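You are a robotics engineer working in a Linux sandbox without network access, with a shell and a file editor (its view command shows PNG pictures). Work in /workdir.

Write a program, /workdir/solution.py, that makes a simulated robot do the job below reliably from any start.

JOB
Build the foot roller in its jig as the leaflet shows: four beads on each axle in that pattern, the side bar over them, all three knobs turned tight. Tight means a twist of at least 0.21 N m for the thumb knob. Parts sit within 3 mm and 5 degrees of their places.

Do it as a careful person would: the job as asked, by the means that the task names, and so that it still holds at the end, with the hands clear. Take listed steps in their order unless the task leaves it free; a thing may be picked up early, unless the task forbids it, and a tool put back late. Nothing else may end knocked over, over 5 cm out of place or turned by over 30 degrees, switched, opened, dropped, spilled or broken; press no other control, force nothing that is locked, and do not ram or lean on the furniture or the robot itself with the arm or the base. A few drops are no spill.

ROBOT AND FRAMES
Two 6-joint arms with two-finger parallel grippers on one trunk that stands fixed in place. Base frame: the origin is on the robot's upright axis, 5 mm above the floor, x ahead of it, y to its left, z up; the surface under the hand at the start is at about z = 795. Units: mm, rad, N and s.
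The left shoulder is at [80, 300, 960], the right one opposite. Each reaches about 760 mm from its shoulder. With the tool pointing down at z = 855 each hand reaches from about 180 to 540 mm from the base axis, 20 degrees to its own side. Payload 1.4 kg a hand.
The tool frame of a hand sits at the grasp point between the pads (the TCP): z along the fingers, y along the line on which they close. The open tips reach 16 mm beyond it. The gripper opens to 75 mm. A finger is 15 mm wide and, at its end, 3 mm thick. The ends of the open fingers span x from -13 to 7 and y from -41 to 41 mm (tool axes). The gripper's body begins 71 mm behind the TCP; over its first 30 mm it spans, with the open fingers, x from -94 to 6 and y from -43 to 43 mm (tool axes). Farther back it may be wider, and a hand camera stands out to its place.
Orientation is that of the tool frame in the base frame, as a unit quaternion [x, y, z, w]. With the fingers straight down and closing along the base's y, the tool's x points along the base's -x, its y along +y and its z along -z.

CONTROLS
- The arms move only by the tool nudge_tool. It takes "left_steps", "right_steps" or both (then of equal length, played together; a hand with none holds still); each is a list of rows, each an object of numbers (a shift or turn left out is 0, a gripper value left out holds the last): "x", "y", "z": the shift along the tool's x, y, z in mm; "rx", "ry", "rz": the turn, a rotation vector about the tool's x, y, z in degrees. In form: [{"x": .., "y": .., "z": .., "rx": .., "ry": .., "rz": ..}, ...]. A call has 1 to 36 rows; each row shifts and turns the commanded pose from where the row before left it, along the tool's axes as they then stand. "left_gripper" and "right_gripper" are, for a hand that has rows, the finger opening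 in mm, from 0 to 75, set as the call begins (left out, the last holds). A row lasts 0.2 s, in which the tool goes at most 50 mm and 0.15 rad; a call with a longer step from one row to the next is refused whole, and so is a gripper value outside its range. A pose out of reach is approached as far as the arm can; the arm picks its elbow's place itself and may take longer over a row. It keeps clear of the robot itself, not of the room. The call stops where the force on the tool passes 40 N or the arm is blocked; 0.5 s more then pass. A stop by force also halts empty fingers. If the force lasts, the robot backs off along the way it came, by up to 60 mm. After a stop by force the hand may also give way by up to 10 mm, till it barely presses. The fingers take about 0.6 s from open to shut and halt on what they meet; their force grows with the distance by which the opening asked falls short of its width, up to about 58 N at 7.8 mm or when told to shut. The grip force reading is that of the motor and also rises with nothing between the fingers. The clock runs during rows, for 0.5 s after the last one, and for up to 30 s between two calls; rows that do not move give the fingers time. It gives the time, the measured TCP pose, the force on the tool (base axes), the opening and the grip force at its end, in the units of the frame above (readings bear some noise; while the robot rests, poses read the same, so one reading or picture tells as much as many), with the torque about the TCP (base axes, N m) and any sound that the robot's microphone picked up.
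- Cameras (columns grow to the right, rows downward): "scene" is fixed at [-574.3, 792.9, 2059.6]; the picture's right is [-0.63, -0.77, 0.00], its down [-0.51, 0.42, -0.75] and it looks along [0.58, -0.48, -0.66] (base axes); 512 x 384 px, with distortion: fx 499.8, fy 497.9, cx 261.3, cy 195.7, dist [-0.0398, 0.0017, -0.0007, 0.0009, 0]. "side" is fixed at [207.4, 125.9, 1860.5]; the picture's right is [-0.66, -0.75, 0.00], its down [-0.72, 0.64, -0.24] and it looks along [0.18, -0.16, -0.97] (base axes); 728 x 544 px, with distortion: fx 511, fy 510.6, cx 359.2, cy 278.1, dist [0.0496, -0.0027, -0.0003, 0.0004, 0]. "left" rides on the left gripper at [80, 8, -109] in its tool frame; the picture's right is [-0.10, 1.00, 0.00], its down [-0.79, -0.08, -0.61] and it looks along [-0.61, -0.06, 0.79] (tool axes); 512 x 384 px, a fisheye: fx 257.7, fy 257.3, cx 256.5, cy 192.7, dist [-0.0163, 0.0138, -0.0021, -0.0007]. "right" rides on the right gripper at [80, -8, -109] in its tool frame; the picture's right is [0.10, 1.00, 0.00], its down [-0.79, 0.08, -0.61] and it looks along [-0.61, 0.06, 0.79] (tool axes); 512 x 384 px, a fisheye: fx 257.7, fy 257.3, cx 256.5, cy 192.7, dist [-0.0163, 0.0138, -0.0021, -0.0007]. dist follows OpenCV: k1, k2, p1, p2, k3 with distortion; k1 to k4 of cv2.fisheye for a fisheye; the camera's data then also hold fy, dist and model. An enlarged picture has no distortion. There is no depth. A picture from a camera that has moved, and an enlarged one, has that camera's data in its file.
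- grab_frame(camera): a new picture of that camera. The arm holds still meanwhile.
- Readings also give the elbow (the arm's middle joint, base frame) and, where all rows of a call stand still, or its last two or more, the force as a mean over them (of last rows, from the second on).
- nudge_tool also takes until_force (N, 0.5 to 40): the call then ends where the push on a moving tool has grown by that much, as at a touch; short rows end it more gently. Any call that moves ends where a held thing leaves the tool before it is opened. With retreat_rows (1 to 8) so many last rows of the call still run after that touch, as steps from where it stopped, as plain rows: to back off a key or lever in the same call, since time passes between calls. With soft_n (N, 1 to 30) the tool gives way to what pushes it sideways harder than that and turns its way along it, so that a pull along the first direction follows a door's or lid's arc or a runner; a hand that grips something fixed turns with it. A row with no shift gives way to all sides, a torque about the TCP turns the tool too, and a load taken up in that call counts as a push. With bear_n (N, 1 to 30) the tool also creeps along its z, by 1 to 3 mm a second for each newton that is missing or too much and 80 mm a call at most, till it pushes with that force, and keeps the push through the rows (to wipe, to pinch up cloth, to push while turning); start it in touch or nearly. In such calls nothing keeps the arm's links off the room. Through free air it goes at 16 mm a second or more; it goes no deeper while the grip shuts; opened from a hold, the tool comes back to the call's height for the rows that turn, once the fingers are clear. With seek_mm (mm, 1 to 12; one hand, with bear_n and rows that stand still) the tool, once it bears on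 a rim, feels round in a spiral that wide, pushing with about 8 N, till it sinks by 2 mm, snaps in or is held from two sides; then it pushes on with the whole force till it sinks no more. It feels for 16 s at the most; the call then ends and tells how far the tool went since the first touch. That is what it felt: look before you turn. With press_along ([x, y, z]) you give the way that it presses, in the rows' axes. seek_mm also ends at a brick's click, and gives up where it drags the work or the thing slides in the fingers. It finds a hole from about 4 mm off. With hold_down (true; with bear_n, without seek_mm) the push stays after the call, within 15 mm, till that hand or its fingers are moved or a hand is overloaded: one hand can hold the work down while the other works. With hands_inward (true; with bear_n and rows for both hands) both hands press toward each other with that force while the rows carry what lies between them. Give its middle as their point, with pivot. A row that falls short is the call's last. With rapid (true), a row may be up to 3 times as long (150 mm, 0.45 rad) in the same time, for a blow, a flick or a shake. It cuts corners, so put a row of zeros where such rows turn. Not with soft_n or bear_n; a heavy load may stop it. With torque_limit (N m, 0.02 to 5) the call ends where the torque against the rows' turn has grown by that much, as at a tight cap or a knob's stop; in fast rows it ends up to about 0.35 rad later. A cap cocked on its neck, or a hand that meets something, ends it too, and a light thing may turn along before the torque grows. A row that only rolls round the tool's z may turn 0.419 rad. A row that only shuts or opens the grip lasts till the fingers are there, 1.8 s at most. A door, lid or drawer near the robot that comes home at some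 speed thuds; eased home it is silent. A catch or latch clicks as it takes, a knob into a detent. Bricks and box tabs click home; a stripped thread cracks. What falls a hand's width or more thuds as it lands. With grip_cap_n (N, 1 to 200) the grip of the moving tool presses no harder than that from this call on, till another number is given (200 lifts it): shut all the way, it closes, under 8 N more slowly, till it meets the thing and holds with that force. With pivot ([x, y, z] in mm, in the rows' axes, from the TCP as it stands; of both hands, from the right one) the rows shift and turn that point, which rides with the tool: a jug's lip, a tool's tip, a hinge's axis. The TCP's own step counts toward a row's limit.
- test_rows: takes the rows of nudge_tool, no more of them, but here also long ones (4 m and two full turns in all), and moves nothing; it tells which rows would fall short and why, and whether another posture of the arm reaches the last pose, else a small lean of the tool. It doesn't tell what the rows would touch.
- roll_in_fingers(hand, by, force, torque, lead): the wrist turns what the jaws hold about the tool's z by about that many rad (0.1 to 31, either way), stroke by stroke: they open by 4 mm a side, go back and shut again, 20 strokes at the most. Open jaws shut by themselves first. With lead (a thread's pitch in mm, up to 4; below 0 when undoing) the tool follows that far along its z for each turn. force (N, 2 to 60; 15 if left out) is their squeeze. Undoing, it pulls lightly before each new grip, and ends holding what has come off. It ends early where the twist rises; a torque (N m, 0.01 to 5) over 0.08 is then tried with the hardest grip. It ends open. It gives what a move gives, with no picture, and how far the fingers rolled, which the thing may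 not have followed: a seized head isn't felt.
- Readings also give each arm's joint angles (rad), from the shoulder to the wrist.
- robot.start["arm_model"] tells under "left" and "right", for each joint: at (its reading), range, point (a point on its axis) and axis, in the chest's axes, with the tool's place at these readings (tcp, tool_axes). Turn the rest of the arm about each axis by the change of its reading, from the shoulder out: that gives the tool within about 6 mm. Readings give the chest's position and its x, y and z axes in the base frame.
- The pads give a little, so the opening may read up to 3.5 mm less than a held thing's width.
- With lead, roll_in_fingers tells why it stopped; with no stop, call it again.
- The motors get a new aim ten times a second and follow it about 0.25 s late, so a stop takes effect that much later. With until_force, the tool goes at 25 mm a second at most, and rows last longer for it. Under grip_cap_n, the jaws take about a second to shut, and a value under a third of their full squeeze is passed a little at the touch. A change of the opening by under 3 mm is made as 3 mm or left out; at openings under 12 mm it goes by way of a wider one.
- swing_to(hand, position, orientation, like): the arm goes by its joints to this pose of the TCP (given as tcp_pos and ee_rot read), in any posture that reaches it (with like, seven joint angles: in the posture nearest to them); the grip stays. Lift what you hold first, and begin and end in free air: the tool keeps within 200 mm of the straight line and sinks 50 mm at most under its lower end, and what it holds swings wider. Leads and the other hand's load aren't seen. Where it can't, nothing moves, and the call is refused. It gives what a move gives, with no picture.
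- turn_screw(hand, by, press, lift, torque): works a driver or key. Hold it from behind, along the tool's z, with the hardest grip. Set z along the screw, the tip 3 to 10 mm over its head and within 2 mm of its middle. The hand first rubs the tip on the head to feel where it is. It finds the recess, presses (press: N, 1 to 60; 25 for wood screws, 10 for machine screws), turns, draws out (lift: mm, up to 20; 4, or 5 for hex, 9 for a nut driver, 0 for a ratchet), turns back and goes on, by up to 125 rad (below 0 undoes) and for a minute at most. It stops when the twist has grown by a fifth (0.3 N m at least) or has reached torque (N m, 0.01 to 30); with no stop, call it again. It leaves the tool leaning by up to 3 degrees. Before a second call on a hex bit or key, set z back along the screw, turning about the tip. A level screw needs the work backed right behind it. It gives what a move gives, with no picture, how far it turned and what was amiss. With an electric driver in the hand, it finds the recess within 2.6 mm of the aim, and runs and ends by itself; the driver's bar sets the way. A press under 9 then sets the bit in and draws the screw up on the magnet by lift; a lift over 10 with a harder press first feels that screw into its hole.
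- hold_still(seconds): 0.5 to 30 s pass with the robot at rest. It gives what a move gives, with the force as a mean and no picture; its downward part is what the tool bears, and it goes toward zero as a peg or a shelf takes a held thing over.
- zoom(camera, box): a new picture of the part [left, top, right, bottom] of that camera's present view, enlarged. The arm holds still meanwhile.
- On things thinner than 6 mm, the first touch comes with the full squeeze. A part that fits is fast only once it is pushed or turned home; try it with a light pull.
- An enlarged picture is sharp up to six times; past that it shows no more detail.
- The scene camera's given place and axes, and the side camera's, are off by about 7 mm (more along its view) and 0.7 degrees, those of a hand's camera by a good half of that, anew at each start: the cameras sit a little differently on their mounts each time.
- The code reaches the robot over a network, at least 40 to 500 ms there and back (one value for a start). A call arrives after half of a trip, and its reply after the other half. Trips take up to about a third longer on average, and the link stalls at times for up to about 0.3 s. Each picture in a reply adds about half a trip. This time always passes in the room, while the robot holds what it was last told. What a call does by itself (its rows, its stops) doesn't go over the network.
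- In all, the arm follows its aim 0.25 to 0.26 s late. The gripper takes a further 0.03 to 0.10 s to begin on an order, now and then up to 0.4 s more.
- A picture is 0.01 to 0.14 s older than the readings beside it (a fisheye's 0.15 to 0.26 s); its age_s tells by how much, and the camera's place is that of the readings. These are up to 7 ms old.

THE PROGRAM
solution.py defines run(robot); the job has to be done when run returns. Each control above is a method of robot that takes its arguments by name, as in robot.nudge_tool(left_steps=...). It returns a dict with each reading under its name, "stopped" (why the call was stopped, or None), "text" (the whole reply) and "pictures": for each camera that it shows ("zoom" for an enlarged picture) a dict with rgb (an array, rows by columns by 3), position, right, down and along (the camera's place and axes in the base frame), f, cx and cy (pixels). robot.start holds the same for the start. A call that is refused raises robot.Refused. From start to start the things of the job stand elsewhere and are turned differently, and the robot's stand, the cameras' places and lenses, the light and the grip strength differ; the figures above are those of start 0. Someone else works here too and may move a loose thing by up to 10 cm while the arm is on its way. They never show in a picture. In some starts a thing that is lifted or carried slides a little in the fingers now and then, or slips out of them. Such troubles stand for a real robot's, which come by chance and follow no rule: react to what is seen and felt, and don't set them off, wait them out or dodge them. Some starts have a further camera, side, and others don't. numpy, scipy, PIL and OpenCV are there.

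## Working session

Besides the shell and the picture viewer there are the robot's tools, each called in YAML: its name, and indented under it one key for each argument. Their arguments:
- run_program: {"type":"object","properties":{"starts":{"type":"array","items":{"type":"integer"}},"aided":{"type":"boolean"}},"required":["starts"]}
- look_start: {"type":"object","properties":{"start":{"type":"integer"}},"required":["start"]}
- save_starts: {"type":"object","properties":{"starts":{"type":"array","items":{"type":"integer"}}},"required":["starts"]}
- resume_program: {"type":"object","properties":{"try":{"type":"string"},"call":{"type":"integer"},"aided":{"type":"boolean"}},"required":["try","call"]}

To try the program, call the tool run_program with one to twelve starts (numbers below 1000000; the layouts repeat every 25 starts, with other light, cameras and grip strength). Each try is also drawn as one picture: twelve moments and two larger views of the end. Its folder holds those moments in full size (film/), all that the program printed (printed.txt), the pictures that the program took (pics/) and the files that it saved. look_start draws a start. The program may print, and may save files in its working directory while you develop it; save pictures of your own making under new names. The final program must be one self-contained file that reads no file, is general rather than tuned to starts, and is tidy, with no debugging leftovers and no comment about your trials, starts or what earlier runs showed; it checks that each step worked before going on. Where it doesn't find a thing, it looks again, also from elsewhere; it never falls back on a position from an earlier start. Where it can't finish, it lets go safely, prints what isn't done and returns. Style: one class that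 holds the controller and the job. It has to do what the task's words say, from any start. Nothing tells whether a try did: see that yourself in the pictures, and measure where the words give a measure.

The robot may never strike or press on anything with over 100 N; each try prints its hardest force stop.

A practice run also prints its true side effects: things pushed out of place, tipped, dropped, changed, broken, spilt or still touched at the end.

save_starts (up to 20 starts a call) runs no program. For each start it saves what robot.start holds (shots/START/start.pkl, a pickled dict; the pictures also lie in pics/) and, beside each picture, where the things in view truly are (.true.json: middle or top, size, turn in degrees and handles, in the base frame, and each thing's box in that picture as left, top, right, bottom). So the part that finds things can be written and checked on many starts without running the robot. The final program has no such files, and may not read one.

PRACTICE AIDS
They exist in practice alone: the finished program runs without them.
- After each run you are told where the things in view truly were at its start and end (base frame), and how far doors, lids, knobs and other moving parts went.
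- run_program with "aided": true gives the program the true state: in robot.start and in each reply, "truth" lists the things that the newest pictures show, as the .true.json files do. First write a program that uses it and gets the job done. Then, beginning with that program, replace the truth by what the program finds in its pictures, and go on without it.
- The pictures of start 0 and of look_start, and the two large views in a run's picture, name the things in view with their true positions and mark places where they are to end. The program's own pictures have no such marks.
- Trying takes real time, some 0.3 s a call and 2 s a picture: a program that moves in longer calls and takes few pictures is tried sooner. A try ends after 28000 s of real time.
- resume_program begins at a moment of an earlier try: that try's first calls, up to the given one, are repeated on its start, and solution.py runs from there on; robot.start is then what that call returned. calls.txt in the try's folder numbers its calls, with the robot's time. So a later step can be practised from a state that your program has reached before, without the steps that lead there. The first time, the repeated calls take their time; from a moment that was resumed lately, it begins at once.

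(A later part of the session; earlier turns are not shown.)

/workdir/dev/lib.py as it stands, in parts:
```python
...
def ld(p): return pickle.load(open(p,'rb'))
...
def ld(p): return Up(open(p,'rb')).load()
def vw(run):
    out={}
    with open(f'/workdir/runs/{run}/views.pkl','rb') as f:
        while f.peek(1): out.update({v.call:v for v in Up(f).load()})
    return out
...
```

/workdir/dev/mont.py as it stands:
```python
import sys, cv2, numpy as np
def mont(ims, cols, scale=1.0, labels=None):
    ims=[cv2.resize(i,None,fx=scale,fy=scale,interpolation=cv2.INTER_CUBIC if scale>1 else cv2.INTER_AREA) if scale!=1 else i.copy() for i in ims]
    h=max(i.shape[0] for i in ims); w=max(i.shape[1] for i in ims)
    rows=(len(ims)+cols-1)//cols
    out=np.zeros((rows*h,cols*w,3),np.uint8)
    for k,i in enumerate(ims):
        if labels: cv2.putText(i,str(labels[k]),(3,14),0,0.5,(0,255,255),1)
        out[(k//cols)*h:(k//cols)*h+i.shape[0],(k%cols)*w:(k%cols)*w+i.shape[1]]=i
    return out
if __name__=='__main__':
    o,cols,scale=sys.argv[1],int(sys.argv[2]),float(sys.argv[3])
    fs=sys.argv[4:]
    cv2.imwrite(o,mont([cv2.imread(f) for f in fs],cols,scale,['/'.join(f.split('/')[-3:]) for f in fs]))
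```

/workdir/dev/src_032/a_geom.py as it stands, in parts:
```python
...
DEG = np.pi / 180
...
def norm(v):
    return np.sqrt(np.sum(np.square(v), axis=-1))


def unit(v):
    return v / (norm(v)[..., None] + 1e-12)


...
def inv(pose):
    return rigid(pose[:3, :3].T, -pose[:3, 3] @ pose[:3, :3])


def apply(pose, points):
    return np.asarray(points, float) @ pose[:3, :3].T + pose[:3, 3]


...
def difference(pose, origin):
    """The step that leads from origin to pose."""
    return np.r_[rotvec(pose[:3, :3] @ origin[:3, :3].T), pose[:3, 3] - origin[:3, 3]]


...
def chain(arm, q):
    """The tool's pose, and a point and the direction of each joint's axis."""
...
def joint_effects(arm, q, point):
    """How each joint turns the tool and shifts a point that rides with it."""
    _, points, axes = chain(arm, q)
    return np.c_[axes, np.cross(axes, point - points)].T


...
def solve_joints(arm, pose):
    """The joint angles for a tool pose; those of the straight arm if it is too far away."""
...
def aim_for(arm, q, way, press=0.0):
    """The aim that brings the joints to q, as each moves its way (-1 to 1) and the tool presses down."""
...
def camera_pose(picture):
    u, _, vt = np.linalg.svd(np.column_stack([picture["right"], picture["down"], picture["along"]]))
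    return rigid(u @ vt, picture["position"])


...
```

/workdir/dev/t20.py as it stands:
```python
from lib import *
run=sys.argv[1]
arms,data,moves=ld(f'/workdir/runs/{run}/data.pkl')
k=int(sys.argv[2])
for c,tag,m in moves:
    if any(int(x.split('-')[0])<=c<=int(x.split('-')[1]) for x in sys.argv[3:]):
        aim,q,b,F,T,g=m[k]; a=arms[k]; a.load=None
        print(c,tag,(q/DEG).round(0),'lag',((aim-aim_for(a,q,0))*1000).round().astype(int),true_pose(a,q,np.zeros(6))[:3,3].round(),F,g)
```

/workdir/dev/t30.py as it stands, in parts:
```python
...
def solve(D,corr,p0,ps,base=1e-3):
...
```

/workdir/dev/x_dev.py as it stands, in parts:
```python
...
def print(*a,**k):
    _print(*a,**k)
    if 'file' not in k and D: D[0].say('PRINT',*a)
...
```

View /workdir/runs/032_start98/film.png

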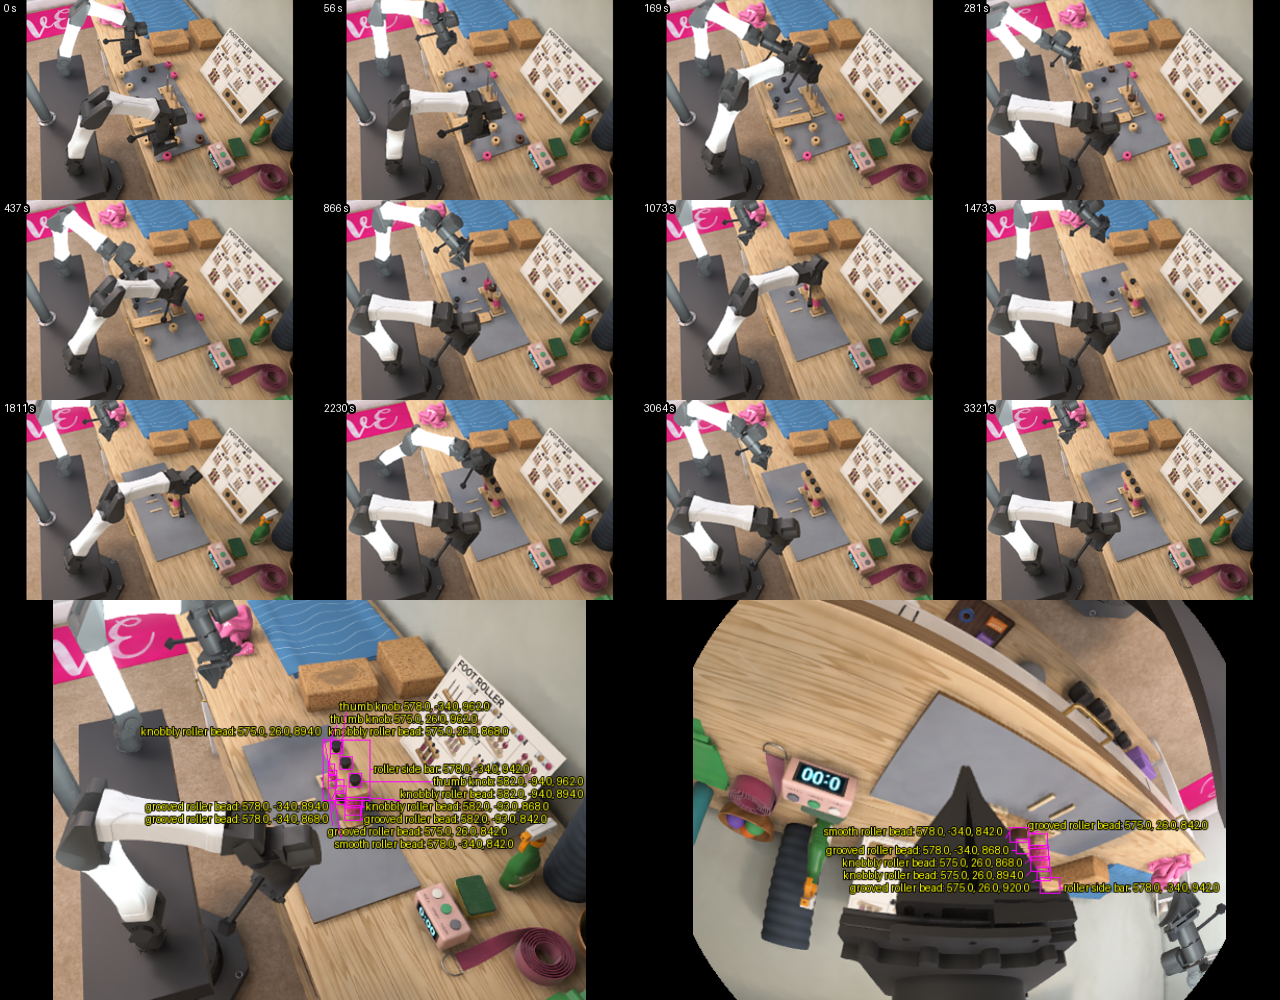

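```bash
cd /workdir/dev && export OMP_NUM_THREADS=1 && cat mv.py && python3 mv.py 4 380 032s98:1098,1099,1236,1237,1349,1350,1455,1456,1563,1564,707,708 && python3 t20.py 032_start98 1 1100-1130 | cut -c1-200 | head -40
```

```text
from lib import *
ims=[]
for a in sys.argv[3:]:
    run,calls=a.split(':'); V=vw(run.replace('s','_start'))
    for c in calls.split(','):
        v=toned(V[int(c)]); k=float(sys.argv[2])/v.rgb.shape[0]
        im=draw(v,v.fits,others=list(v.fits)+getattr(v,'others',[]),k=k) if v.fits else cv2.resize(bgr(v),None,fx=k,fy=k)
        im=np.ascontiguousarray(im[::-1,::-1]); cv2.putText(im,'%s:%s %s'%(run,c,'%.2f'%v.fits[0].score if v.fits else ''),(3,14),0,.45,(0,255,255)); ims.append(im)
n=int(sys.argv[1]); h=max(i.shape[0] for i in ims); w=max(i.shape[1] for i in ims)
ims=[np.pad(i,((0,h-i.shape[0]),(0,w-i.shape[1]),(0,0))) for i in ims]; ims+=[ims[0]*0]*(-len(ims)%n)
cv2.imwrite('/workdir/v/a.png',np.vstack([np.hstack(ims[i:i+n]) for i in range(0,len(ims),n)]))
1100 tighten [-15.  -5. 108.  63. -14. -43.] lag [-1  0  0  0  1  0] [ 329. -359.  182.] [-0.1, 0.0, -0.5] 42.9
1101 tighten [-15.  -5. 108.  63. -14. -43.] lag [-1  0  0  0  1  0] [ 329. -359.  182.] [0.9, -0.2, 0.6] 42.9
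1102 tighten [-15.  -5. 108.  63. -14. -43.] lag [-1  0  0  0  1  0] [ 329. -359.  182.] [1.5, -0.5, 0.1] 42.9
1103 tighten [-15.  -5. 108.  63. -14. -43.] lag [-2  0  0  0  1  0] [ 329. -359.  182.] [0.6, -0.2, -0.1] 42.9
1104 tighten [-15.  -5. 108.  63. -14. -43.] lag [-1  0  0  0  1  0] [ 329. -359.  182.] [0.4, 0.0, 0.2] 42.9
1105 tighten [-15.  -5. 108.  63. -14. -43.] lag [-1  0  0  0  1  0] [ 329. -359.  182.] [1.4, -0.2, -0.3] 42.9
1106 tighten [-15.  -5. 108.  63. -14. -43.] lag [-2  0  0  0  1  0] [ 329. -359.  182.] [1.2, -0.1, -0.1] 42.9
1107 tighten [-15.  -5. 108.  63. -14. -43.] lag [-1  0  0  0  1  0] [ 329. -359.  182.] [0.8, -0.7, 0.5] 42.9
1108 tighten [-15.  -5. 108.  63. -14. -43.] lag [-1  0  0  0  1  0] [ 329. -359.  182.] [1.0, 1.1, 0.5] 42.9
1109 tighten [-15.  -5. 108.  63. -14. -43.] lag [-1  0  0  0  1  0] [ 329. -359.  182.] [0.9, -0.4, 0.8] 42.9
1110 tighten [-15.  -5. 108.  63. -14. -43.] lag [-1  0  0  0  1  0] [ 329. -359.  182.] [0.6, -0.9, 0.4] 42.9
1111 tighten [-15.  -5. 108.  63. -14. -43.] lag [-2  0  0  0  1  0] [ 329. -359.  182.] [-0.2, 0.8, 0.4] 42.9
1112 tighten [-15.  -5. 108.  63. -14. -43.] lag [-2  0  0  0  1  0] [ 329. -359.  182.] [0.2, -0.9, 0.8] 42.9
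1113 tighten [-15.  -5. 108.  63. -14. -43.] lag [-1  0  0  0  1  0] [ 329. -359.  182.] [0.7, -0.5, -0.3] 42.9
1114 tighten [-15.  -5. 108.  63. -14. -43.] lag [-2  0  0  0  1  0] [ 329. -359.  182.] [-0.5, 0.0, -0.9] 42.9
1115 tighten [-15.  -5. 108.  63. -14. -43.] lag [-1  0  0  0  1  0] [ 329. -359.  182.] [-0.1, -0.9, -1.3] 42.9
1116 tighten [-15.  -5. 108.  63. -14. -43.] lag [-1  0  0  0  1  0] [ 329. -359.  182.] [0.5, -0.3, 0.3] 42.9
1117 tighten [-15.  -5. 108.  63. -14. -43.] lag [-2  0  0  0  1  0] [ 329. -359.  182.] [0.4, 0.1, 0.9] 42.9
1118 tighten [-15.  -5. 108.  63. -14. -43.] lag [-1  0  0  0  1  0] [ 329. -359.  182.] [1.4, 0.4, 0.8] 42.9
1119 tighten [-15.  -5. 108.  63. -14. -43.] lag [-2  0  0  0  1  0] [ 329. -359.  182.] [0.1, -0.9, 0.7] 42.9
1120 tighten [-15.  -5. 108.  63. -14. -43.] lag [-1  0  0  0  1  0] [ 329. -359.  182.] [0.2, -0.7, 0.1] 42.9
1121 tighten [-15.  -5. 108.  63. -14. -43.] lag [-1  0  0  0  1  0] [ 329. -359.  182.] [0.5, -0.2, -0.3] 42.9
1122 tighten [-15.  -5. 108.  63. -14. -43.] lag [-1  0  0  0  1  0] [ 329. -359.  182.] [0.1, -0.3, -1.4] 42.9
1123 tighten [-15.  -5. 108.  63. -14. -43.] lag [-1  0  0  0  1  0] [ 329. -359.  182.] [0.6, -0.7, 0.4] 42.9
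1124 tighten [-15.  -5. 108.  63. -14. -43.] lag [-2  0  0  0  1  0] [ 329. -359.  182.] [0.8, 0.4, -0.5] 42.9
1125 tighten [-15.  -5. 108.  63. -14. -43.] lag [-1  0  0  0  1  0] [ 329. -359.  182.] [1.3, 0.6, -0.8] 42.9
1126 tighten [-15.  -5. 108.  63. -14. -43.] lag [-2  0  0  0  1  0] [ 329. -359.  182.] [0.2, 0.0, 0.2] 42.9
1127 tighten [-15.  -5. 108.  63. -14. -43.] lag [-2  0  0  0  1  0] [ 329. -359.  182.] [-0.3, 0.1, 0.8] 42.9
1128 tighten [-15.  -5. 108.  63. -14. -43.] lag [-1  0  0  0  1  0] [ 329. -359.  182.] [1.0, -0.4, 0.4] 42.9
1129 tighten [-15.  -5. 108.  63. -14. -43.] lag [-2  0  0  0  1  0] [ 329. -359.  182.] [0.7, -0.2, 1.1] 42.9
1130  [-15.  -5. 108.  63. -14. -43.] lag [-1  0  0  0  1  0] [ 329. -359.  182.] [0.4, 0.2, 0.0] 42.9
```

View /workdir/v/a.png

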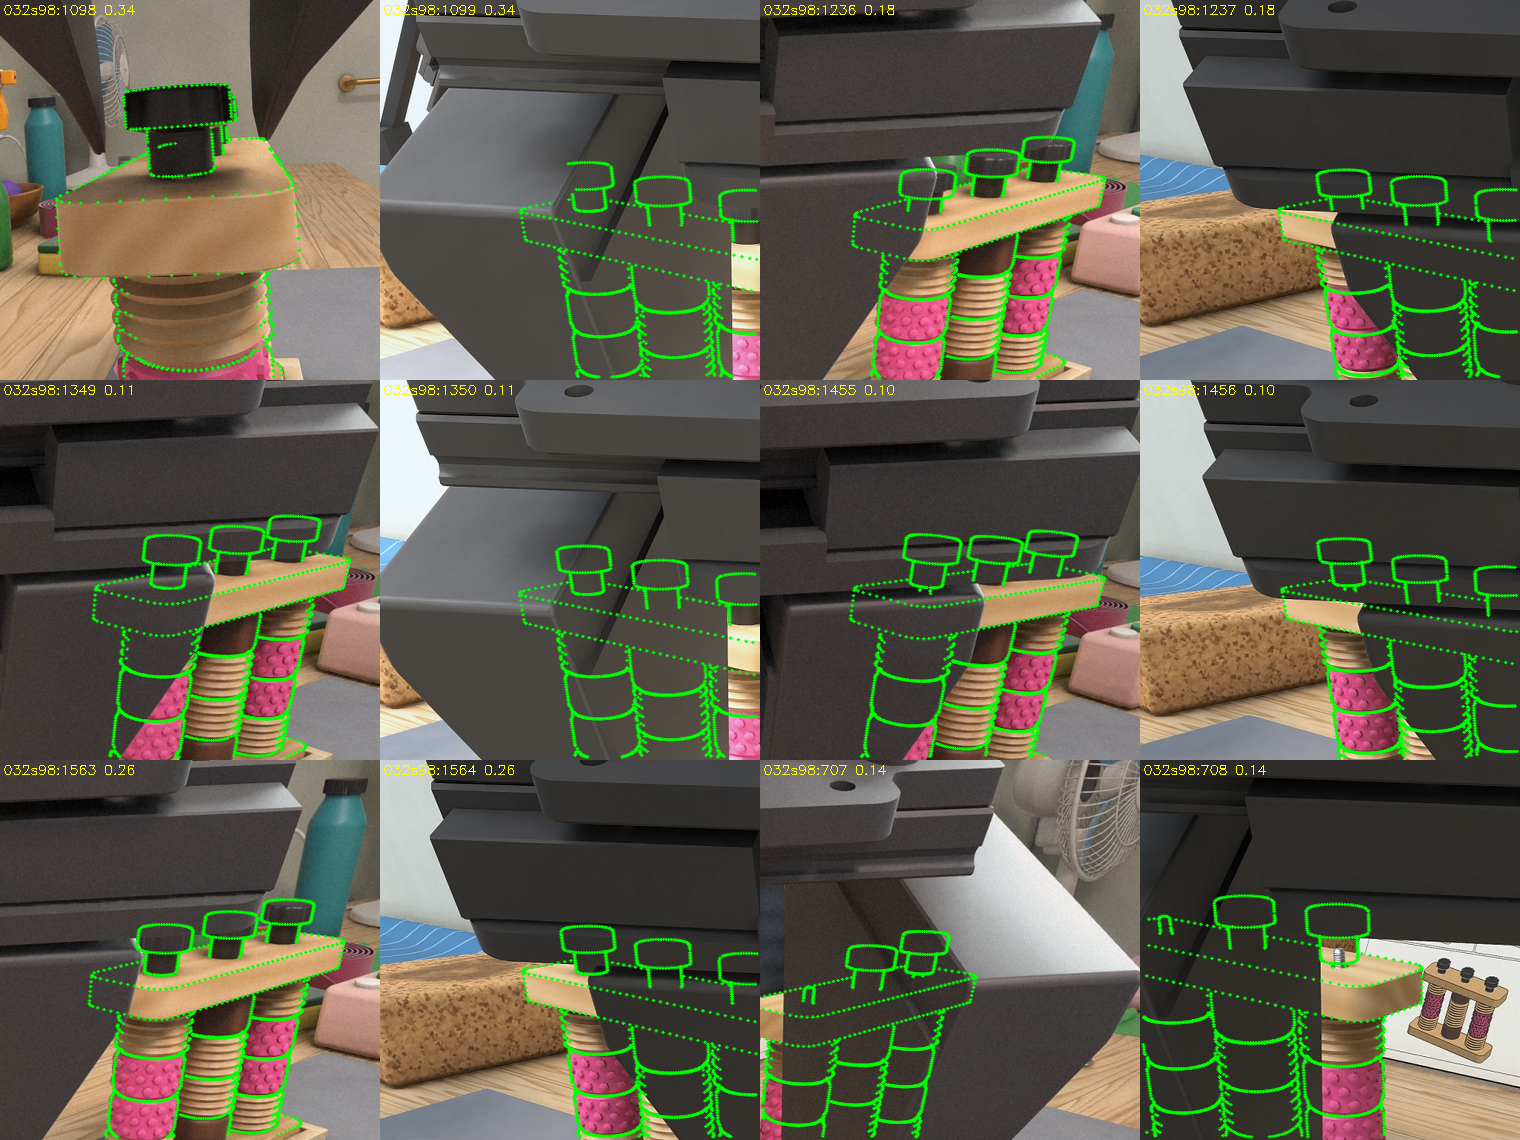

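```bash
cd /workdir/dev && export OMP_NUM_THREADS=1 && python3 t20.py 032_start98 0 1086-1130 | cut -c1-200 | head -50; grep -n "^\[1[01][0-9][0-9] .*twist" ../runs/032_start98/log.txt | tail -12; awk '/^\[1564 /{p=1} p' ../runs/032_start98/log.txt | head -30 | cut -c1-150
```

```text
1086 tighten [-39.  50.  44.  50. -47. -50.] lag [ -2  36 -33  37 -14 -17] [567.  21. 169.] [-3.3, 3.8, -1.6] 42.9
1087 tighten [-39.  50.  43.  50. -47. -50.] lag [ 5  9  9  5 -4 -2] [568.  24. 173.] [-2.7, 3.1, -2.1] 42.9
1088 tighten [-39.  51.  43.  50. -47. -49.] lag [ 3 18 -4  3 -4  3] [567.  24. 165.] [-2.2, 3.5, 0.7] 42.9
1089 tighten [-39.  51.  43.  51. -49. -50.] lag [ -2   7   1   0 -10  -9] [566.  22. 168.] [1.8, -0.7, 0.4] 42.9
1090 tighten [-39.  51.  43.  51. -49. -50.] lag [ 0  0  2 -2  4  1] [566.  22. 169.] [-0.6, 1.6, -0.1] 28.9
1091 tighten [-19.  43.  59.  35.  43.  38.] lag [  7  37 -23  44  18  24] [570.  30. 168.] [-2.8, 0.6, -0.1] 28.9
1092 tighten [-19.  43.  59.  36.  43.  38.] lag [ 3  0  2 -7  0 -5] [569.  29. 168.] [-0.8, 0.8, -0.8] 42.9
1093 tighten [-39.  51.  42.  51. -47. -50.] lag [ -3  23  -2  14 -13 -10] [567.  21. 170.] [-3.8, 5.0, -1.5] 42.9
1094 tighten [-39.  51.  42.  52. -46. -50.] lag [ 6 10 -2 10 14 -3] [567.  24. 169.] [-1.4, 0.9, 0.8] 42.9
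1095 tighten [-39.  51.  42.  52. -47. -50.] lag [ 1 -1  5 -5  2 -2] [566.  24. 170.] [1.6, -0.3, 1.2] 28.9
1096 tighten [-19.  46.  52.  42.  42.  40.] lag [  6  36 -19  33  17  19] [570.  32. 168.] [-4.9, 1.0, 0.7] 28.9
1097 tighten [-19.  46.  52.  43.  42.  40.] lag [  2  -2   4 -10   0  -3] [569.  31. 168.] [-2.0, 0.2, -0.7] 42.9
1100 tighten [-39.  51.  43.  51. -47. -50.] lag [ -3  28 -13  18 -14 -10] [567.  21. 169.] [-4.2, 4.1, -2.1] 42.9
1101 tighten [-39.  51.  42.  51. -47. -48.] lag [ 7  7  7  0 18  6] [568.  23. 171.] [-3.0, 2.6, -2.4] 42.9
1102 tighten [-39.  51.  42.  51. -47. -50.] lag [  3   5  23   0 -14  -7] [568.  23. 169.] [1.5, -1.4, 1.5] 42.9
1103 tighten [-39.  51.  40.  52. -46. -50.] lag [ 8  8 32 -6 18 -3] [568.  23. 178.] [-0.6, 0.8, 0.0] 42.9
1104 tighten [-39.  52.  40.  53. -47. -51.] lag [  3  15  -1   9 -15  -9] [567.  24. 164.] [-3.9, 3.4, -1.5] 42.9
1105 tighten [-40.  52.  39.  54. -49. -52.] lag [ -2   8  24  -4 -13  -9] [568.  20. 175.] [-1.9, 2.8, -1.8] 42.9
1106 tighten [-39.  52.  40.  53. -48. -51.] lag [ 8  8 13  5 19  4] [567.  24. 169.] [0.3, -1.4, 0.3] 42.9
1107 tighten [-39.  52.  39.  54. -49. -51.] lag [ 2  0  2 -5  4 -1] [566.  24. 169.] [1.8, -2.4, 1.9] 28.9
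1108 tighten [-19.  43.  58.  37.  42.  38.] lag [  6  32 -12  27  14  12] [570.  32. 167.] [-4.3, 1.7, 0.7] 28.9
1109 tighten [-19.  43.  57.  38.  42.  38.] lag [ 2 -1  4 -8  0  0] [569.  31. 168.] [-1.9, -0.5, 0.3] 42.9
1110 tighten [-39.  50.  43.  50. -47. -50.] lag [ -1  31 -21  25 -12 -12] [566.  20. 169.] [-4.0, 3.9, -1.8] 42.9
1111 tighten [-39.  51.  43.  51. -46. -48.] lag [ 8  4  9 -4 13  9] [567.  22. 169.] [-1.2, 0.9, -0.2] 42.9
1112 tighten [-39.  51.  43.  51. -46. -49.] lag [  8  10  -6  14  16 -12] [566.  23. 168.] [-3.2, 3.0, -1.4] 42.9
1113 tighten [-39.  51.  42.  52. -46. -49.] lag [  2   0  16 -14   5   0] [566.  24. 172.] [-2.9, 2.0, 1.2] 28.6
1114 tighten [-19.  46.  50.  44.  43.  41.] lag [  6  35 -17  34  15  21] [570.  32. 171.] [-3.9, 1.2, 0.7] 28.6
1115 tighten [-19.  46.  50.  44.  43.  41.] lag [ 2  0  2 -3  1 -1] [570.  31. 172.] [-3.3, 0.3, -1.0] 42.6
1116 tighten [-39.  51.  42.  51. -47. -50.] lag [ -1  17   7   9 -12 -12] [567.  20. 168.] [-2.4, 3.5, -1.3] 42.6
1117 tighten [-39.  51.  40.  53. -47. -51.] lag [ 7 10 26 -6 -4 -4] [568.  23. 177.] [-4.4, 3.3, -0.4] 42.6
1118 tighten [-39.  54.  38.  54. -48. -50.] lag [  4  -3  29 -11 -14   8] [569.  22. 162.] [0.5, -1.1, 1.1] 42.6
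1119 tighten [-39.  54.  36.  55. -48. -52.] lag [  2 -31  29  -3 -10  -3] [568.  22. 173.] [0.6, 0.0, 0.1] 42.6
1120 tighten [-39.  54.  37.  55. -48. -52.] lag [  0  -2  24   3  -5 -12] [568.  22. 171.] [-1.1, 1.6, -0.7] 42.6
1121 tighten [-39.  54.  37.  56. -48. -52.] lag [-1  1 22 -2 -3 -9] [566.  22. 171.] [-3.1, 3.3, -1.3] 42.6
1122 tighten [-39.  55.  36.  56. -48. -52.] lag [-1 11 17  0 -4  5] [567.  21. 165.] [-3.0, 3.8, -1.1] 42.6
1123 tighten [-39.  55.  34.  57. -49. -53.] lag [ -4   9  23  -3 -17 -10] [567.  21. 174.] [-2.6, 4.0, -1.5] 42.6
1124 tighten [-39.  55.  33.  58. -48. -53.] lag [ 10   0  45 -18  20  -3] [566.  23. 174.] [-1.9, 2.0, -0.9] 42.6
1125 tighten [-39.  57.  31.  60. -49. -54.] lag [  3  -6  42 -16 -13  -6] [569.  23. 163.] [2.1, -1.6, 0.2] 42.6
1126 tighten [-39.  58.  28.  61. -49. -54.] lag [  2 -35  50 -10  -4  -1] [568.  22. 177.] [-0.5, -0.4, -0.7] 42.6
1127 tighten [-39.  58.  25.  61. -50. -54.] lag [  1 -10  39  -3   6  -1] [570.  20. 184.] [-0.5, -0.5, -0.2] 0.0
1128 tighten [-39.  59.  21.  63. -50. -54.] lag [  1 -13  80 -35   6   1] [569.  20. 200.] [-1.5, 2.2, -1.6] 42.9
1129 tighten [-39.  57.  23.  65. -50. -54.] lag [ -3 -43  52 -19  -3  -6] [563.  25. 210.] [3.6, -2.1, 0.8] 42.9
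1130  [ 14.  -6. 108.  63.  14.  43.] lag [ 15 -13  13  11  -3  17] [327. 353. 178.] [2.3, -0.2, 0.8] 42.9
362:[1046 2119]   twist 100 0.09 g 29.1
363:[1050 2130]   twist 100 0.08 g 28.9
364:[1054 2142]   twist 100 0.07 g 28.9
365:[1059 2155]   twist 100 0.04 g 28.3
366:[1064 2167]   twist 100 0.09 g 28.9
368:[1072 2183]   twist 100 0.05 g 28.9
369:[1077 2196]   twist 100 0.05 g 28.9
370:[1084 2210]   twist 100 0.09 g 28.9
371:[1091 2225]   twist 100 0.07 g 28.9
372:[1096 2238]   twist 100 0.04 g 28.9
374:[1108 2258]   twist 100 0.04 g 28.9
375:[1114 2272]   twist 100 0.09 g 28.6
[1564 3227]   fit@1563 height_of 0.26 [0.1 0.1 -0.0 | 0.6 0.2 0.4] [ 60.2  -0.6 133.9] [-1.9  0.5  0.1 -2.4 -1.5 -0.2]
[1569 3244]   twist 100 0.09 g 28.9
[1576 3258]   twist 100 0.09 g 28.6
[1583 3273]   twist 100 0.08 g 28.9
[1589 3287]   twist 100 0.09 g 28.6
[1593 3299]   twist 100 0.55 g 27.6
[1596 3300]   fit@1595 height_of 0.38 [-0.2 -0.0 -0.0 | 0.6 0.2 -0.3] [ 60.2  -0.7 133.2] [-0.3  1.7 -0.9 -2.3 -1.5 -0.6]
[1599 3310]   twist 25 0.62 g 28.6
[1603 3313]   fit@1602 height_of 0.37 [0.0 -0.6 0.0 | 0.0 0.4 -0.1] [ 60.4  -0.  133.4] [-1.8 -0.3 -1.7 -2.3 -1.4 -0.6]
[1605 3321] PRINT The foot roller is built and its three knobs are tight.
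[1605 3321] END t=5782
```

```bash
cd /workdir/dev && cat armfit.py | head -40; ls ../runs/032_start98 | head -40; ls ../runs/032_start98/pics | head -5; ls ../runs/032_start98/pics | wc -l; sed -n 1116,1119p ../runs/032_start98/calls.txt | cut -c1-400; python3 -c "
import pickle,glob
for p in sorted(glob.glob('../shots/*/start.pkl'))[:3]:
    s=pickle.load(open(p,'rb')); print(p, s['arm_model']['left'], s['chest position'])
"; cat lib.py
```

```text
import sys; sys.path.insert(0,'dev')
from base import *
from scipy.optimize import least_squares
for run in ['006_start0','006_start25','006_start1']:
  Rs,Cs,R0,C0,hands,O,st=pickle.load(open('dev/ba_'+run+'.pkl','rb'))
  _,log=pickle.load(open('runs/'+run+'/log.pkl','rb')); cm=[log[i-1][1] for i,l in enumerate(log) if l[0]=='pic']
  for h in ['right','left']:
    I=[i for i in range(len(hands)) if hands[i]==h]; k=Kin(st,h)
    T=[(np.array(O[i][h+'_tcp_pos']),Rotation.from_quat(O[i][h+'_ee_rot']).as_matrix()) for i in I]
    Rm=Rotation.from_matrix([t[1].T@R0[i] for t,i in zip(T,I)]).mean().as_matrix(); tm=np.mean([(C0[i]-t[0])@t[1] for t,i in zip(T,I)],0)
    Q=np.array([k.ik(C0[i]-R0[i]@Rm.T@tm,R0[i]@Rm.T,-1) for i in I]); QC=np.array([k.ik(*cm[i][h],-1) for i in I]); S=np.clip((QC-Q)/np.abs(QC-Q).mean(0)*2,-1,1)
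    def tau(q):
        p,R,Pj,A=k.fk(q,True); com=[(Pj[1]+Pj[2])/2,(Pj[2]+Pj[3])/2,(Pj[3]+Pj[4])/2,Pj[4]+R[:,2]*70]; m=[1.4,1.0,.45,1.0]
        t=np.zeros(6)
        for j in range(1,5): t[j]=sum(A[j]@np.cross(c-Pj[j],[0,0,-9.81e-3*mm]) for c,mm in list(zip(com,m))[j-1:])
        return t
    TA=np.array([tau(q) for q in Q])
    def res(x,use,raw=False):
        x=x.reshape(-1,6)*use[:,None]*sc; o=[]
        for q,t,s,i in zip(Q,TA,S,I):
            p,R=k.fk(q+x[0]+x[1]*(q-Q.mean(0))+x[2]*t-x[3]*s+x[6]*(q-Q.mean(0))**2)
            Rb=rot(x[5,:3]); C=Rb@(p+R@(tm+x[4,3:])-k.base)+k.base+x[5,3:]; Rc=Rb@R@rot(x[4,:3])@Rm
            o.append(np.r_[np.degrees(rotvec(Rc@Rs[i].T))/.15,(C+Rc[:,2]*135-Cs[i]-Rs[i][:,2]*135)/.7])
        return np.array(o)*([.15]*3+[.7]*3) if raw else np.r_[np.ravel(o),(x/sc).ravel()]
    sc=np.array([[.03]*6,[.03]*6,[.005]*6,[.005]*6,[.01]*3+[4]*3,[.02]*3+[8]*3,[.01]*6])
    for name,use in [('off',[1,0,0,0,1,1,0]),('+flex',[1,0,1,0,1,1,0]),('+gain',[1,1,0,0,1,1,0]),('+gain+flex+bl',[1,1,1,1,1,1,0]),('+flex+bl',[1,0,1,1,1,1,0])]:
        use=np.array(use); r=least_squares(res,np.zeros(42),args=(use,),max_nfev=6); e=res(r.x,use,True)
        print(run,h[0],name,'rms',e.std(0))
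    x=r.x.reshape(-1,6)*sc
    print('   off',np.degrees(x[0]),'flex',np.degrees(x[2]),'bl',np.degrees(x[3]),'\n   cam',np.degrees(x[4,:3]),x[4,3:],'base',np.degrees(x[5,:3]),x[5,3:])
calls.txt
ck_102.pkl
ck_134.pkl
ck_169.pkl
ck_201.pkl
ck_238.pkl
ck_270.pkl
ck_303.pkl
ck_336.pkl
ck_371.pkl
ck_404.pkl
ck_454.pkl
ck_492.pkl
ck_523.pkl
ck_70.pkl
ck_701.pkl
ck_990.pkl
data.pkl
film
film.png
log.txt
pics
printed.txt
solution.py
views.pkl
000_left.json
000_left.png
000_right.json
000_right.png
000_scene.json
896
1116 2277.4 s nudge_tool
1117 2278.4 s nudge_tool
1118 2279.5 s nudge_tool
1119 2280.5 s nudge_tool
../shots/0/start.pkl {'at': [0.00681, 0.46792, 0.0, 1.6331, 1.04004, 1.56207, -0.0096], 'range': [[-2.58309, 3.01942], [-1.53589, 2.05949], [0.0, 0.0], [0.03491, 3.05433], [-1.53589, 1.53589], [0.03491, 3.10669], [-2.05949, 2.05949]], 'point': [[60.0, 300.0, -40.9], [80.0, 299.8, 0.0], [80.0, 299.8, 0.0], [199.1, 299.0, 235.6], [440.8, 297.4, 163.5], [480.3, 297.1, 89.5], [440.8, 297.1, 54.2]], 'axis': [[0.0, 0.0, -1.0], [0.0069, 1.0, 0.0], [0.0, 0.0, 0.0], [0.0069, 1.0, 0.0], [0.0069, 1.0, 0.0], [1.0, -0.0069, 0.0005], [-0.0005, 0.0087, 1.0]], 'slides': [False, False, False, False, False, False, False], 'tcp': [396.9, 296.7, -76.9], 'tool_axes': [[-0.9999, 0.0164, -0.0006], [0.0164, 0.9998, -0.0087], [0.0005, -0.0087, -1.0]]} [0.2, -0.1, 959.8]
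../shots/1/start.pkl {'at': [-0.00873, 0.46269, 0.0, 1.62403, 1.05732, 1.56172, -0.0096], 'range': [[-2.58309, 3.01942], [-1.53589, 2.05949], [0.0, 0.0], [0.03491, 3.05433], [-1.53589, 1.53589], [0.03491, 3.10669], [-2.05949, 2.05949]], 'point': [[60.0, 300.0, -40.9], [80.0, 300.1, 0.0], [80.0, 300.1, 0.0], [197.9, 301.2, 236.2], [440.6, 303.3, 167.6], [479.9, 303.7, 93.5], [440.3, 303.0, 58.3]], 'axis': [[0.0, 0.0, -1.0], [-0.0087, 1.0, 0.0], [0.0, 0.0, 0.0], [-0.0087, 1.0, 0.0], [-0.0087, 1.0, 0.0], [1.0, 0.0087, -0.0024], [0.0023, 0.0092, 1.0]], 'slides': [False, False, False, False, False, False, False], 'tcp': [396.0, 301.8, -72.6], 'tool_axes': [[-1.0, 0.0008, 0.0023], [0.0008, 1.0, -0.0092], [-0.0023, -0.0092, -1.0]]} [-0.0, 0.1, 960.0]
../shots/10/start.pkl {'at': [0.00192, 0.4674, 0.0, 1.63398, 1.03603, 1.58092, -0.00785], 'range': [[-2.58309, 3.01942], [-1.53589, 2.05949], [0.0, 0.0], [0.03491, 3.05433], [-1.53589, 1.53589], [0.03491, 3.10669], [-2.05949, 2.05949]], 'point': [[60.0, 300.0, -40.9], [80.0, 299.9, 0.0], [80.0, 299.9, 0.0], [198.9, 299.7, 235.7], [440.6, 299.2, 163.5], [480.4, 299.2, 89.6], [441.1, 299.6, 54.2]], 'axis': [[0.0, 0.0, -1.0], [0.0019, 1.0, 0.0], [0.0, 0.0, 0.0], [0.0019, 1.0, 0.0], [0.0019, 1.0, 0.0], [1.0, -0.0019, 0.0041], [-0.0041, -0.01, 0.9999]], 'slides': [False, False, False, False, False, False, False], 'tcp': [397.6, 301.4, -77.0], 'tool_axes': [[-0.9999, 0.0097, -0.004], [0.0097, 0.9999, 0.0101], [0.0041, 0.01, -0.9999]]} [0.2, 0.1, 960.1]
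import sys, pickle, glob, os
sys.path.insert(0,'/workdir/dev')
from mont import mont
def load_src(g, parts=None):
    for f in sorted(glob.glob('/workdir/src/*.py')):
        if parts is None or os.path.basename(f)[0] in parts:
            exec(compile(open(f).read(),f,'exec'),g)
load_src(globals())
np.set_printoptions(precision=2, suppress=True, linewidth=220)
def ld(p): return pickle.load(open(p,'rb'))
def bgr(v): return np.ascontiguousarray(v.rgb[:,:,::-1])
ALL=(0,1,3,5,8,12,15,18,19,20,22,23)
SH={'grooved roller bead':GROOVED,'knobbly roller bead':KNOBBLY,'smooth roller bead':SMOOTH,'thumb knob':KNOB,'roller side bar':BAR}
def dset(s):
    arms,sp,th,V=ld(f'/workdir/dev/d{s}.pkl'); M={}
    for v in V:
        v.tones=tones_of(v.rgb,1.1 if v.fisheye is None else .6)
        if v.tag=='survey':
            if v.hand not in M: mask_hand(v,camera_seat(arms[v.hand]),2.5); M[v.hand]=v.open
            v.open=M[v.hand]
        else: v.open=np.pad(np.ones(np.array(v.rgb.shape[:2])-8,np.uint8),4)
        v.hands=[(v.tools[h],v.gaps[h]) for h in v.tools] if v.tag!='survey' else []
    return arms,sp,th,V
def draw(v,things,im=None,col=(0,255,0),others=(),k=1):
    if im is None: im=cv2.resize(bgr(v),None,fx=k,fy=k,interpolation=cv2.INTER_CUBIC)
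    for t in things:
        p,_=visible_edges(t,v,others,600)
        for u in project(v,apply(t.pose,p)): cv2.circle(im,tuple(int(x) for x in np.clip(((u+.5)*k-.5)*16,-1e5,1e5)),16,col,-1,cv2.LINE_AA,4)
    return im
def tilt(T): return np.arccos(np.clip(T[2,2],-1,1))/DEG

def rviews(d):
    V=ld(d+'/views.pkl')
    for v in V: v.tones=tones_of(v.rgb,1.1 if v.fisheye is None else .6)
    return V
def untone(im): return np.clip(np.exp(np.nan_to_num(im)@np.linalg.inv(np.float32([[0.3, 1.5, 0], [0.5, -1.5, 1.5], [0.2, 0, -1.5]])))-20,0,255).astype(np.uint8)[:,:,::-1].copy()
def cellxy(p): return (int((p[1]+640)/2),int((p[0]-160)/2))
SHAPES={x.name:x for x in (GROOVED,KNOBBLY,SMOOTH,KNOB,BAR,FRAME)}
class Up(pickle.Unpickler):
    def persistent_load(s,n): return SHAPES[n]
def ld(p): return Up(open(p,'rb')).load()
def vw(run):
    out={}
    with open(f'/workdir/runs/{run}/views.pkl','rb') as f:
        while f.peek(1): out.update({v.call:v for v in Up(f).load()})
    return out
def toned(v):
    if v.rgb.ndim<3: v.rgb,v.open=cv2.imdecode(v.rgb,1),cv2.imdecode(v.open,0)
    if not hasattr(v,'tones'): v.tones=tones_of(v.rgb,1.1 if v.fisheye is None else .6)
    return v
def ck(run,call):
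    c=max(int(f.split('ck_')[1][:-4]) for f in glob.glob(f'/workdir/runs/{run}/ck_*.pkl') if int(f.split('ck_')[1][:-4])<=call); return Record(**ld(f'/workdir/runs/{run}/ck_{c}.pkl'))
def dd(a,b): x=difference(a,b); return '[%.1f %.1f %.1f | %.1f %.1f %.1f]'%(*(x[:3]/DEG),*x[3:])
def drawfit(V,start,f,anchors,others=()):
    out=[]
    for i,v in enumerate(V):
        m=rigid(shift=start[:3,3]); C=stepped(m,f.state[6*i+6:6*i+12])@inv(m) if anchors else np.eye(4)
        T=[Record(shape=t.shape,pose=C@t.pose) for t in (f,*anchors)]
        out.append(np.ascontiguousarray(draw(v,T,others=T+[o for o in others if not any(o is a for a in anchors)])[::-1,::-1]))
    return out
def nm(t): return '%s(%.0f,%.0f,%.0f t%.0f)'%(t.shape.name.replace('thumb knob','T').replace('side bar','B')[0],*t.pose[:3,3],tilt(t.pose))+('/%.2f'%t.score if hasattr(t,'score') else '')
def job(run,call):
    J=FootRollerJob.__new__(FootRollerJob); vars(J).update(vars(ck(run,call))); J.frame.pose=J.frame.pose@SPINS[18*(J.frame.pose[0,1]>0)]; return J
def tours(run):
    T=[]; last=None
    for v in vw(run).values():
        if v.tag=='tour':
            if last!='tour' or (v.hand=='left' and T[-1][-1].hand=='right'): T.append([])
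            T[-1].append(v)
        last=v.tag
    return T
```

```bash
cd /workdir/dev && export OMP_NUM_THREADS=1 && ls ../runs/032_start98/pics | sed -n '9,14p;500,504p'; cat ../runs/032_start98/pics/$(ls ../runs/032_start98/pics | grep json | sed -n 200p); echo; cat > t83.py <<'E'
from lib import *
# lag of the elbow after relax, by elbow angle
for run in sys.argv[1:]:
    arms,data,moves=ld(f'/workdir/runs/{run}/data.pkl')
    for k,a in enumerate(arms):
        R=[]
        for c,tag,st in moves:
            aim,q,b,F,T,g=st[k]
            if np.allclose(aim,aim_for(a,b,0),atol=3e-4) and g>40 and 'tighten' in tag: R.append(np.r_[c,q[2]/DEG,(q-b)*1000])
        R=np.array(R)
        if len(R):
            print(run,a.name,a.lengths,a.bend,a.tip)
            for lo in range(20,130,10):
                m=(R[:,1]>=lo)&(R[:,1]<lo+10)
                if m.any(): print('  ',lo,m.sum(),R[m,2:].mean(0).round(),R[m,2:].std(0).round())
E
python3 t83.py 032_start98 032_start80 032_start87
```

```text
004_left.json
004_left.png
007_left.json
007_left.png
009_left.json
009_left.png
205_zoom.png
209_zoom.json
209_zoom.png
216_zoom.json
216_zoom.png
{"position": [350.8, 100.4, 1053.9], "right": [0.6712, 0.7394, 0.053], "down": [0.0255, -0.0945, 0.9952], "along": [0.7408, -0.6667, -0.0823], "f": 1396.3, "cx": 259.0, "cy": 629.7, "age_s": 0.189}
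032_start98 left (np.float64(20.00099997500125), np.float64(263.9937499260162), np.float64(252.2421257442935), np.float64(74.04747200980044)) 0.24006727501863034 [ 44.01  -0.02 166.22]
   20 1 [ -1.  13. -79.  35.  -6.  -1.] [0. 0. 0. 0. 0. 0.]
   40 2 [-1.  2. -7. 11. -1.  4.] [1. 2. 3. 3. 1. 2.]
   50 20 [-2.  1. -5.  8. -0.  3.] [1. 2. 4. 4. 1. 3.]
   70 1 [-1. -1.  5. -6.  6. 14.] [0. 0. 0. 0. 0. 0.]
032_start98 right (np.float64(20.000249998437518), np.float64(263.95054461015985), np.float64(252.21250960251754), np.float64(74.06446272579181)) 0.24044596993835343 [ 43.97  -0.03 166.29]
   50 38 [-1.  1. -3.  7.  0.  3.] [1. 2. 4. 4. 1. 2.]
   60 10 [-2. -1. -0.  6.  1.  4.] [1. 2. 2. 4. 3. 4.]
   70 2 [-1.  1. -1. -1. 10. 11.] [0. 0. 1. 1. 1. 3.]
   80 1 [-2.  1.  2. -2.  9. 10.] [0. 0. 0. 0. 0. 0.]
032_start80 left (np.float64(20.000249998437518), np.float64(264.0376677673093), np.float64(252.2205582421861), np.float64(74.00790115653045)) 0.24012749852618165 [ 43.96  -0.   166.29]
   50 20 [-0.  0. -3.  6. -0.  2.] [0. 1. 2. 3. 1. 2.]
   60 1 [-1.  1. -2.  8.  0.  2.] [0. 0. 0. 0. 0. 0.]
   80 2 [ 1.  1.  0. -0. 14.  9.] [1. 0. 1. 0. 2. 2.]
032_start80 right (np.float64(20.000249998437518), np.float64(263.99450751862247), np.float64(252.29484735126874), np.float64(73.96845638644439)) 0.24018222198820016 [ 44.02  -0.03 166.29]
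   30 9 [-1. -0. -6.  4.  0.  3.] [0. 1. 6. 3. 0. 2.]
   40 25 [-1. -0. -3.  4.  0.  3.] [1. 2. 7. 4. 1. 2.]
   50 2 [-2.  6. -8.  7.  0.  4.] [0. 3. 4. 2. 0. 2.]
   70 1 [-0.  1.  2.  0.  7. 12.] [0. 0. 0. 0. 0. 0.]
   80 3 [ 1.  3. -2.  7. 12. 19.] [2. 2. 3. 5. 4. 2.]
032_start87 left (np.float64(20.00099997500125), np.float64(263.94836616277814), np.float64(252.32037174988469), np.float64(73.94734767157954)) 0.24037067488023833 [ 44.06  -0.04 166.31]
   50 4 [-1.  0. -2.  4.  0.  3.] [1. 2. 5. 4. 1. 3.]
   60 17 [-1. -1.  1.  3.  0.  2.] [1. 2. 3. 3. 1. 1.]
   80 2 [ 0.  0. -0. -0.  8. 14.] [0. 0. 0. 0. 1. 2.]
032_start87 right (np.float64(20.00099997500125), np.float64(263.94986266334746), np.float64(252.2694987508399), np.float64(73.96239484070529)) 0.24021594178036465 [ 43.98   0.02 166.3 ]
   40 18 [ -1.   1. -16.  11.   0.   3.] [ 1.  3. 11.  5.  1.  2.]
   50 20 [-0.  1. -3.  5.  1.  4.] [1. 2. 4. 4. 1. 3.]
   60 4 [-1. -0. -1.  3.  0. -1.] [0. 1. 1. 2. 1. 1.]
   70 2 [-1. -0.  3.  2.  8. 10.] [2. 0. 3. 8. 3. 2.]
   80 1 [-0.  0.  1.  0. 10. 14.] [0. 0. 0. 0. 0. 0.]
   90 1 [-1.  1. -1.  7.  2. 10.] [0. 0. 0. 0. 0. 0.]
```

```bash
cd /workdir/dev && export OMP_NUM_THREADS=1 && cat > t84.py <<'E'
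from lib import *
import json
for run in sys.argv[1:]:
    arms,data,moves=ld(f'/workdir/runs/{run}/data.pkl'); V=vw(run)
    for a in arms:
        R=[]
        for c,v in V.items():
            if v.hand!=a.name: continue
            f=glob.glob(f'/workdir/runs/{run}/pics/{c:03d}_*.json')
            if not f: continue
            j=json.load(open(f[0])); P=camera_pose(j)@inv(a.mount); T=chain(a,v.joints)[0]
            d=difference(P,T); out=unit((apply(T,-a.tip)-a.base))
            sh=np.linalg.solve(joint_effects(a, v.joints, a.base), np.r_[0, 0, 0, a.faults[5, 3:]])
            R.append(np.r_[v.joints[2]/DEG,d[3:]@out,norm(d[3:]),norm(d[:3])*1000,abs(sh).max()*1000,(solve_joints(a,P)-v.joints)[1:4]*1000])
        R=np.array(R); print(run,a.name,a.faults[5,3:],a.faults[0]/DEG)
        for lo in range(20,90,10):
            m=(R[:,0]>=lo)&(R[:,0]<lo+10)
            if m.any(): print('  ',lo,m.sum(),R[m,1:].mean(0).round(2),R[m,1:].std(0).round(2))
E
python3 t84.py 032_start98 032_start80 032_start87
```

```text
032_start98 left [ 6.97 -2.32 -0.43] [ 0.53  0.42 -0.82  2.49  1.06  1.63]
   40 3 [ -90.    274.58  783.76   98.28 -377.94  680.   -444.2 ] [ 87.74  68.7  543.44   8.05 269.71 604.49 272.99]
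   50 4 [-100.54  311.62  833.12   62.84   32.21  -25.43  102.79] [ 60.72 218.97 255.1    0.77 608.07 728.09 430.08]
   60 10 [ -34.68  230.21 1268.45   52.31  352.79 -536.13  573.96] [ 91.14 193.   519.73   7.49 389.93 444.9  521.97]
   70 9 [  35.78  317.44  773.96   42.09  509.55 -675.22  369.19] [ 64.69 238.13 356.59   7.13 326.42 526.02 606.45]
   80 14 [  25.07  198.14  907.37   37.94  291.67 -377.62  281.51] [122.58 121.59 762.69   6.27 497.33 747.86 795.03]
032_start98 right [-1.68 -0.66  3.61] [-0.23  0.34 -0.37 -0.21 -1.09 -1.69]
   40 1 [-234.54  403.96  623.81   12.34  -82.06  389.67  148.14] [0. 0. 0. 0. 0. 0. 0.]
   50 11 [-123.49  218.76  930.93    9.56 -378.57  577.08 -102.11] [ 73.05 110.03 476.94   1.01 413.19 600.63 582.63]
   60 16 [ -86.42  291.73 1411.19   10.88  225.28 -280.32  548.57] [ 97.1  180.94 679.67   2.08 466.19 656.03 595.97]
   70 8 [ -79.25  461.44  981.08   10.05  388.33 -654.72  427.62] [ 68.91 269.19 377.65   1.7  455.39 594.17 385.97]
   80 7 [ 138.25  286.67 1222.96   11.46  370.1  -719.78  250.42] [165.79 129.15 406.39   0.74 563.16 572.73 504.31]
032_start80 left [7.01 0.95 0.01] [ 0.4  -0.13 -0.43  2.07  1.33  0.41]
   20 1 [  -64.75   114.47   479.09   162.68  -792.53  1416.83 -1107.55] [0. 0. 0. 0. 0. 0. 0.]
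   40 3 [ -20.54  281.81  753.39   74.57  234.84 -232.49  170.97] [  9.7   73.73 224.84   9.66 353.56 440.   265.55]
   50 3 [ -65.    139.99  490.02   57.71 -420.71  461.63 -217.68] [ 43.65  38.25  85.17   7.69 494.66 792.72 653.01]
   60 9 [ -77.27  247.62 1142.23   47.83  -89.65  187.77 -164.58] [ 90.46 153.69 864.29   9.41 436.55 638.06 474.58]
   70 6 [   6.69  276.6   941.15   32.93  595.31 -601.46  523.2 ] [ 61.06 190.96 323.88   9.93 570.38 638.39 497.63]
   80 4 [ -75.66  285.93 1349.42   30.37  553.41 -442.16  364.89] [ 19.82 151.01 491.22   5.   504.18 693.91 771.89]
032_start80 right [-9.35 -5.57  6.1 ] [-0.01  0.4   0.17 -2.39 -0.51  4.6 ]
   20 1 [   3.86   63.53 2438.45  238.43   77.61 -164.58  257.29] [0. 0. 0. 0. 0. 0. 0.]
   30 5 [ -88.81  172.   1136.54  149.63 -370.04  525.7   -43.92] [ 52.53 126.6  611.25  22.57 426.81 538.27 640.97]
   40 2 [ -92.9   147.31  934.51   88.21 -139.77  451.61 -139.42] [ 93.64  74.55 534.31   6.42  12.38  17.28 410.06]
   50 2 [ -96.47  367.68 1638.51   64.94  420.6  -718.74  425.38] [115.32 139.02 261.02   6.11  57.89   5.54  43.81]
   60 12 [-127.21  366.28 1052.85   52.81  164.2  -219.32  344.31] [123.63 201.22 450.99   7.13 432.31 664.39 350.61]
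   70 6 [-112.15  322.6   959.04   49.08  169.29 -351.47  466.92] [101.18 246.62 442.18   7.72 491.59 734.49 578.84]
   80 7 [  15.02  135.94  918.58   44.71  493.34 -819.33  565.99] [ 18.96  81.72 274.78   1.73 168.94 393.58 356.52]
032_start87 left [-7.75 -3.09  2.75] [-0.09  0.08 -0.37 -2.09 -0.57  1.89]
   40 2 [-78.55 408.35 623.17  75.15  65.64  -2.09 121.45] [ 42.7  225.59 201.84   2.03 328.58 415.74 350.79]
   50 7 [-86.71 210.93 909.67  33.47 -53.81  61.48 219.28] [ 75.36 123.2  348.16   9.51 553.37 775.77 580.44]
   60 5 [ -10.88  259.56 1316.54   35.53  152.75 -166.31   50.22] [117.38 176.38 796.06  14.51 380.74 618.35 355.29]
   70 5 [ -57.03  159.55 1020.55   35.89   84.07 -107.34  294.65] [112.52 132.94 598.31   7.81 433.93 774.03 754.43]
   80 3 [  61.24  170.64 1308.19   24.09  352.23 -436.98  175.67] [126.29  77.15 359.38   5.59 317.28 575.1  859.47]
032_start87 right [7.06 1.69 0.67] [-0.02  0.19 -0.27  2.15  0.62 -0.03]
   30 2 [  29.17  142.71 1951.67  136.42  274.13 -347.65  578.79] [ 11.77  71.52 478.21  16.01  17.25  58.29 165.83]
   40 1 [  -0.59    6.64  335.67   84.89  139.3  -184.4   153.94] [0. 0. 0. 0. 0. 0. 0.]
   50 5 [ -15.54  315.78 1654.39   76.73  313.97 -592.95  667.82] [ 67.97 174.67 690.85   7.05 165.44 121.43 279.28]
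   60 5 [-148.17  479.97 1195.19   56.13  318.1  -361.65  283.99] [ 78.55 167.35 381.72   3.93 275.32 607.91 103.3 ]
   70 6 [ -91.51  237.21 1107.35   48.11  224.72 -480.97  770.31] [ 72.83 203.14 625.85   2.5  483.85 667.97 602.38]
   80 2 [-166.98  403.62  980.02   41.3   224.99 -236.24  -20.94] [ 85.4  300.43 490.27   3.48 620.15 932.76 487.43]
```

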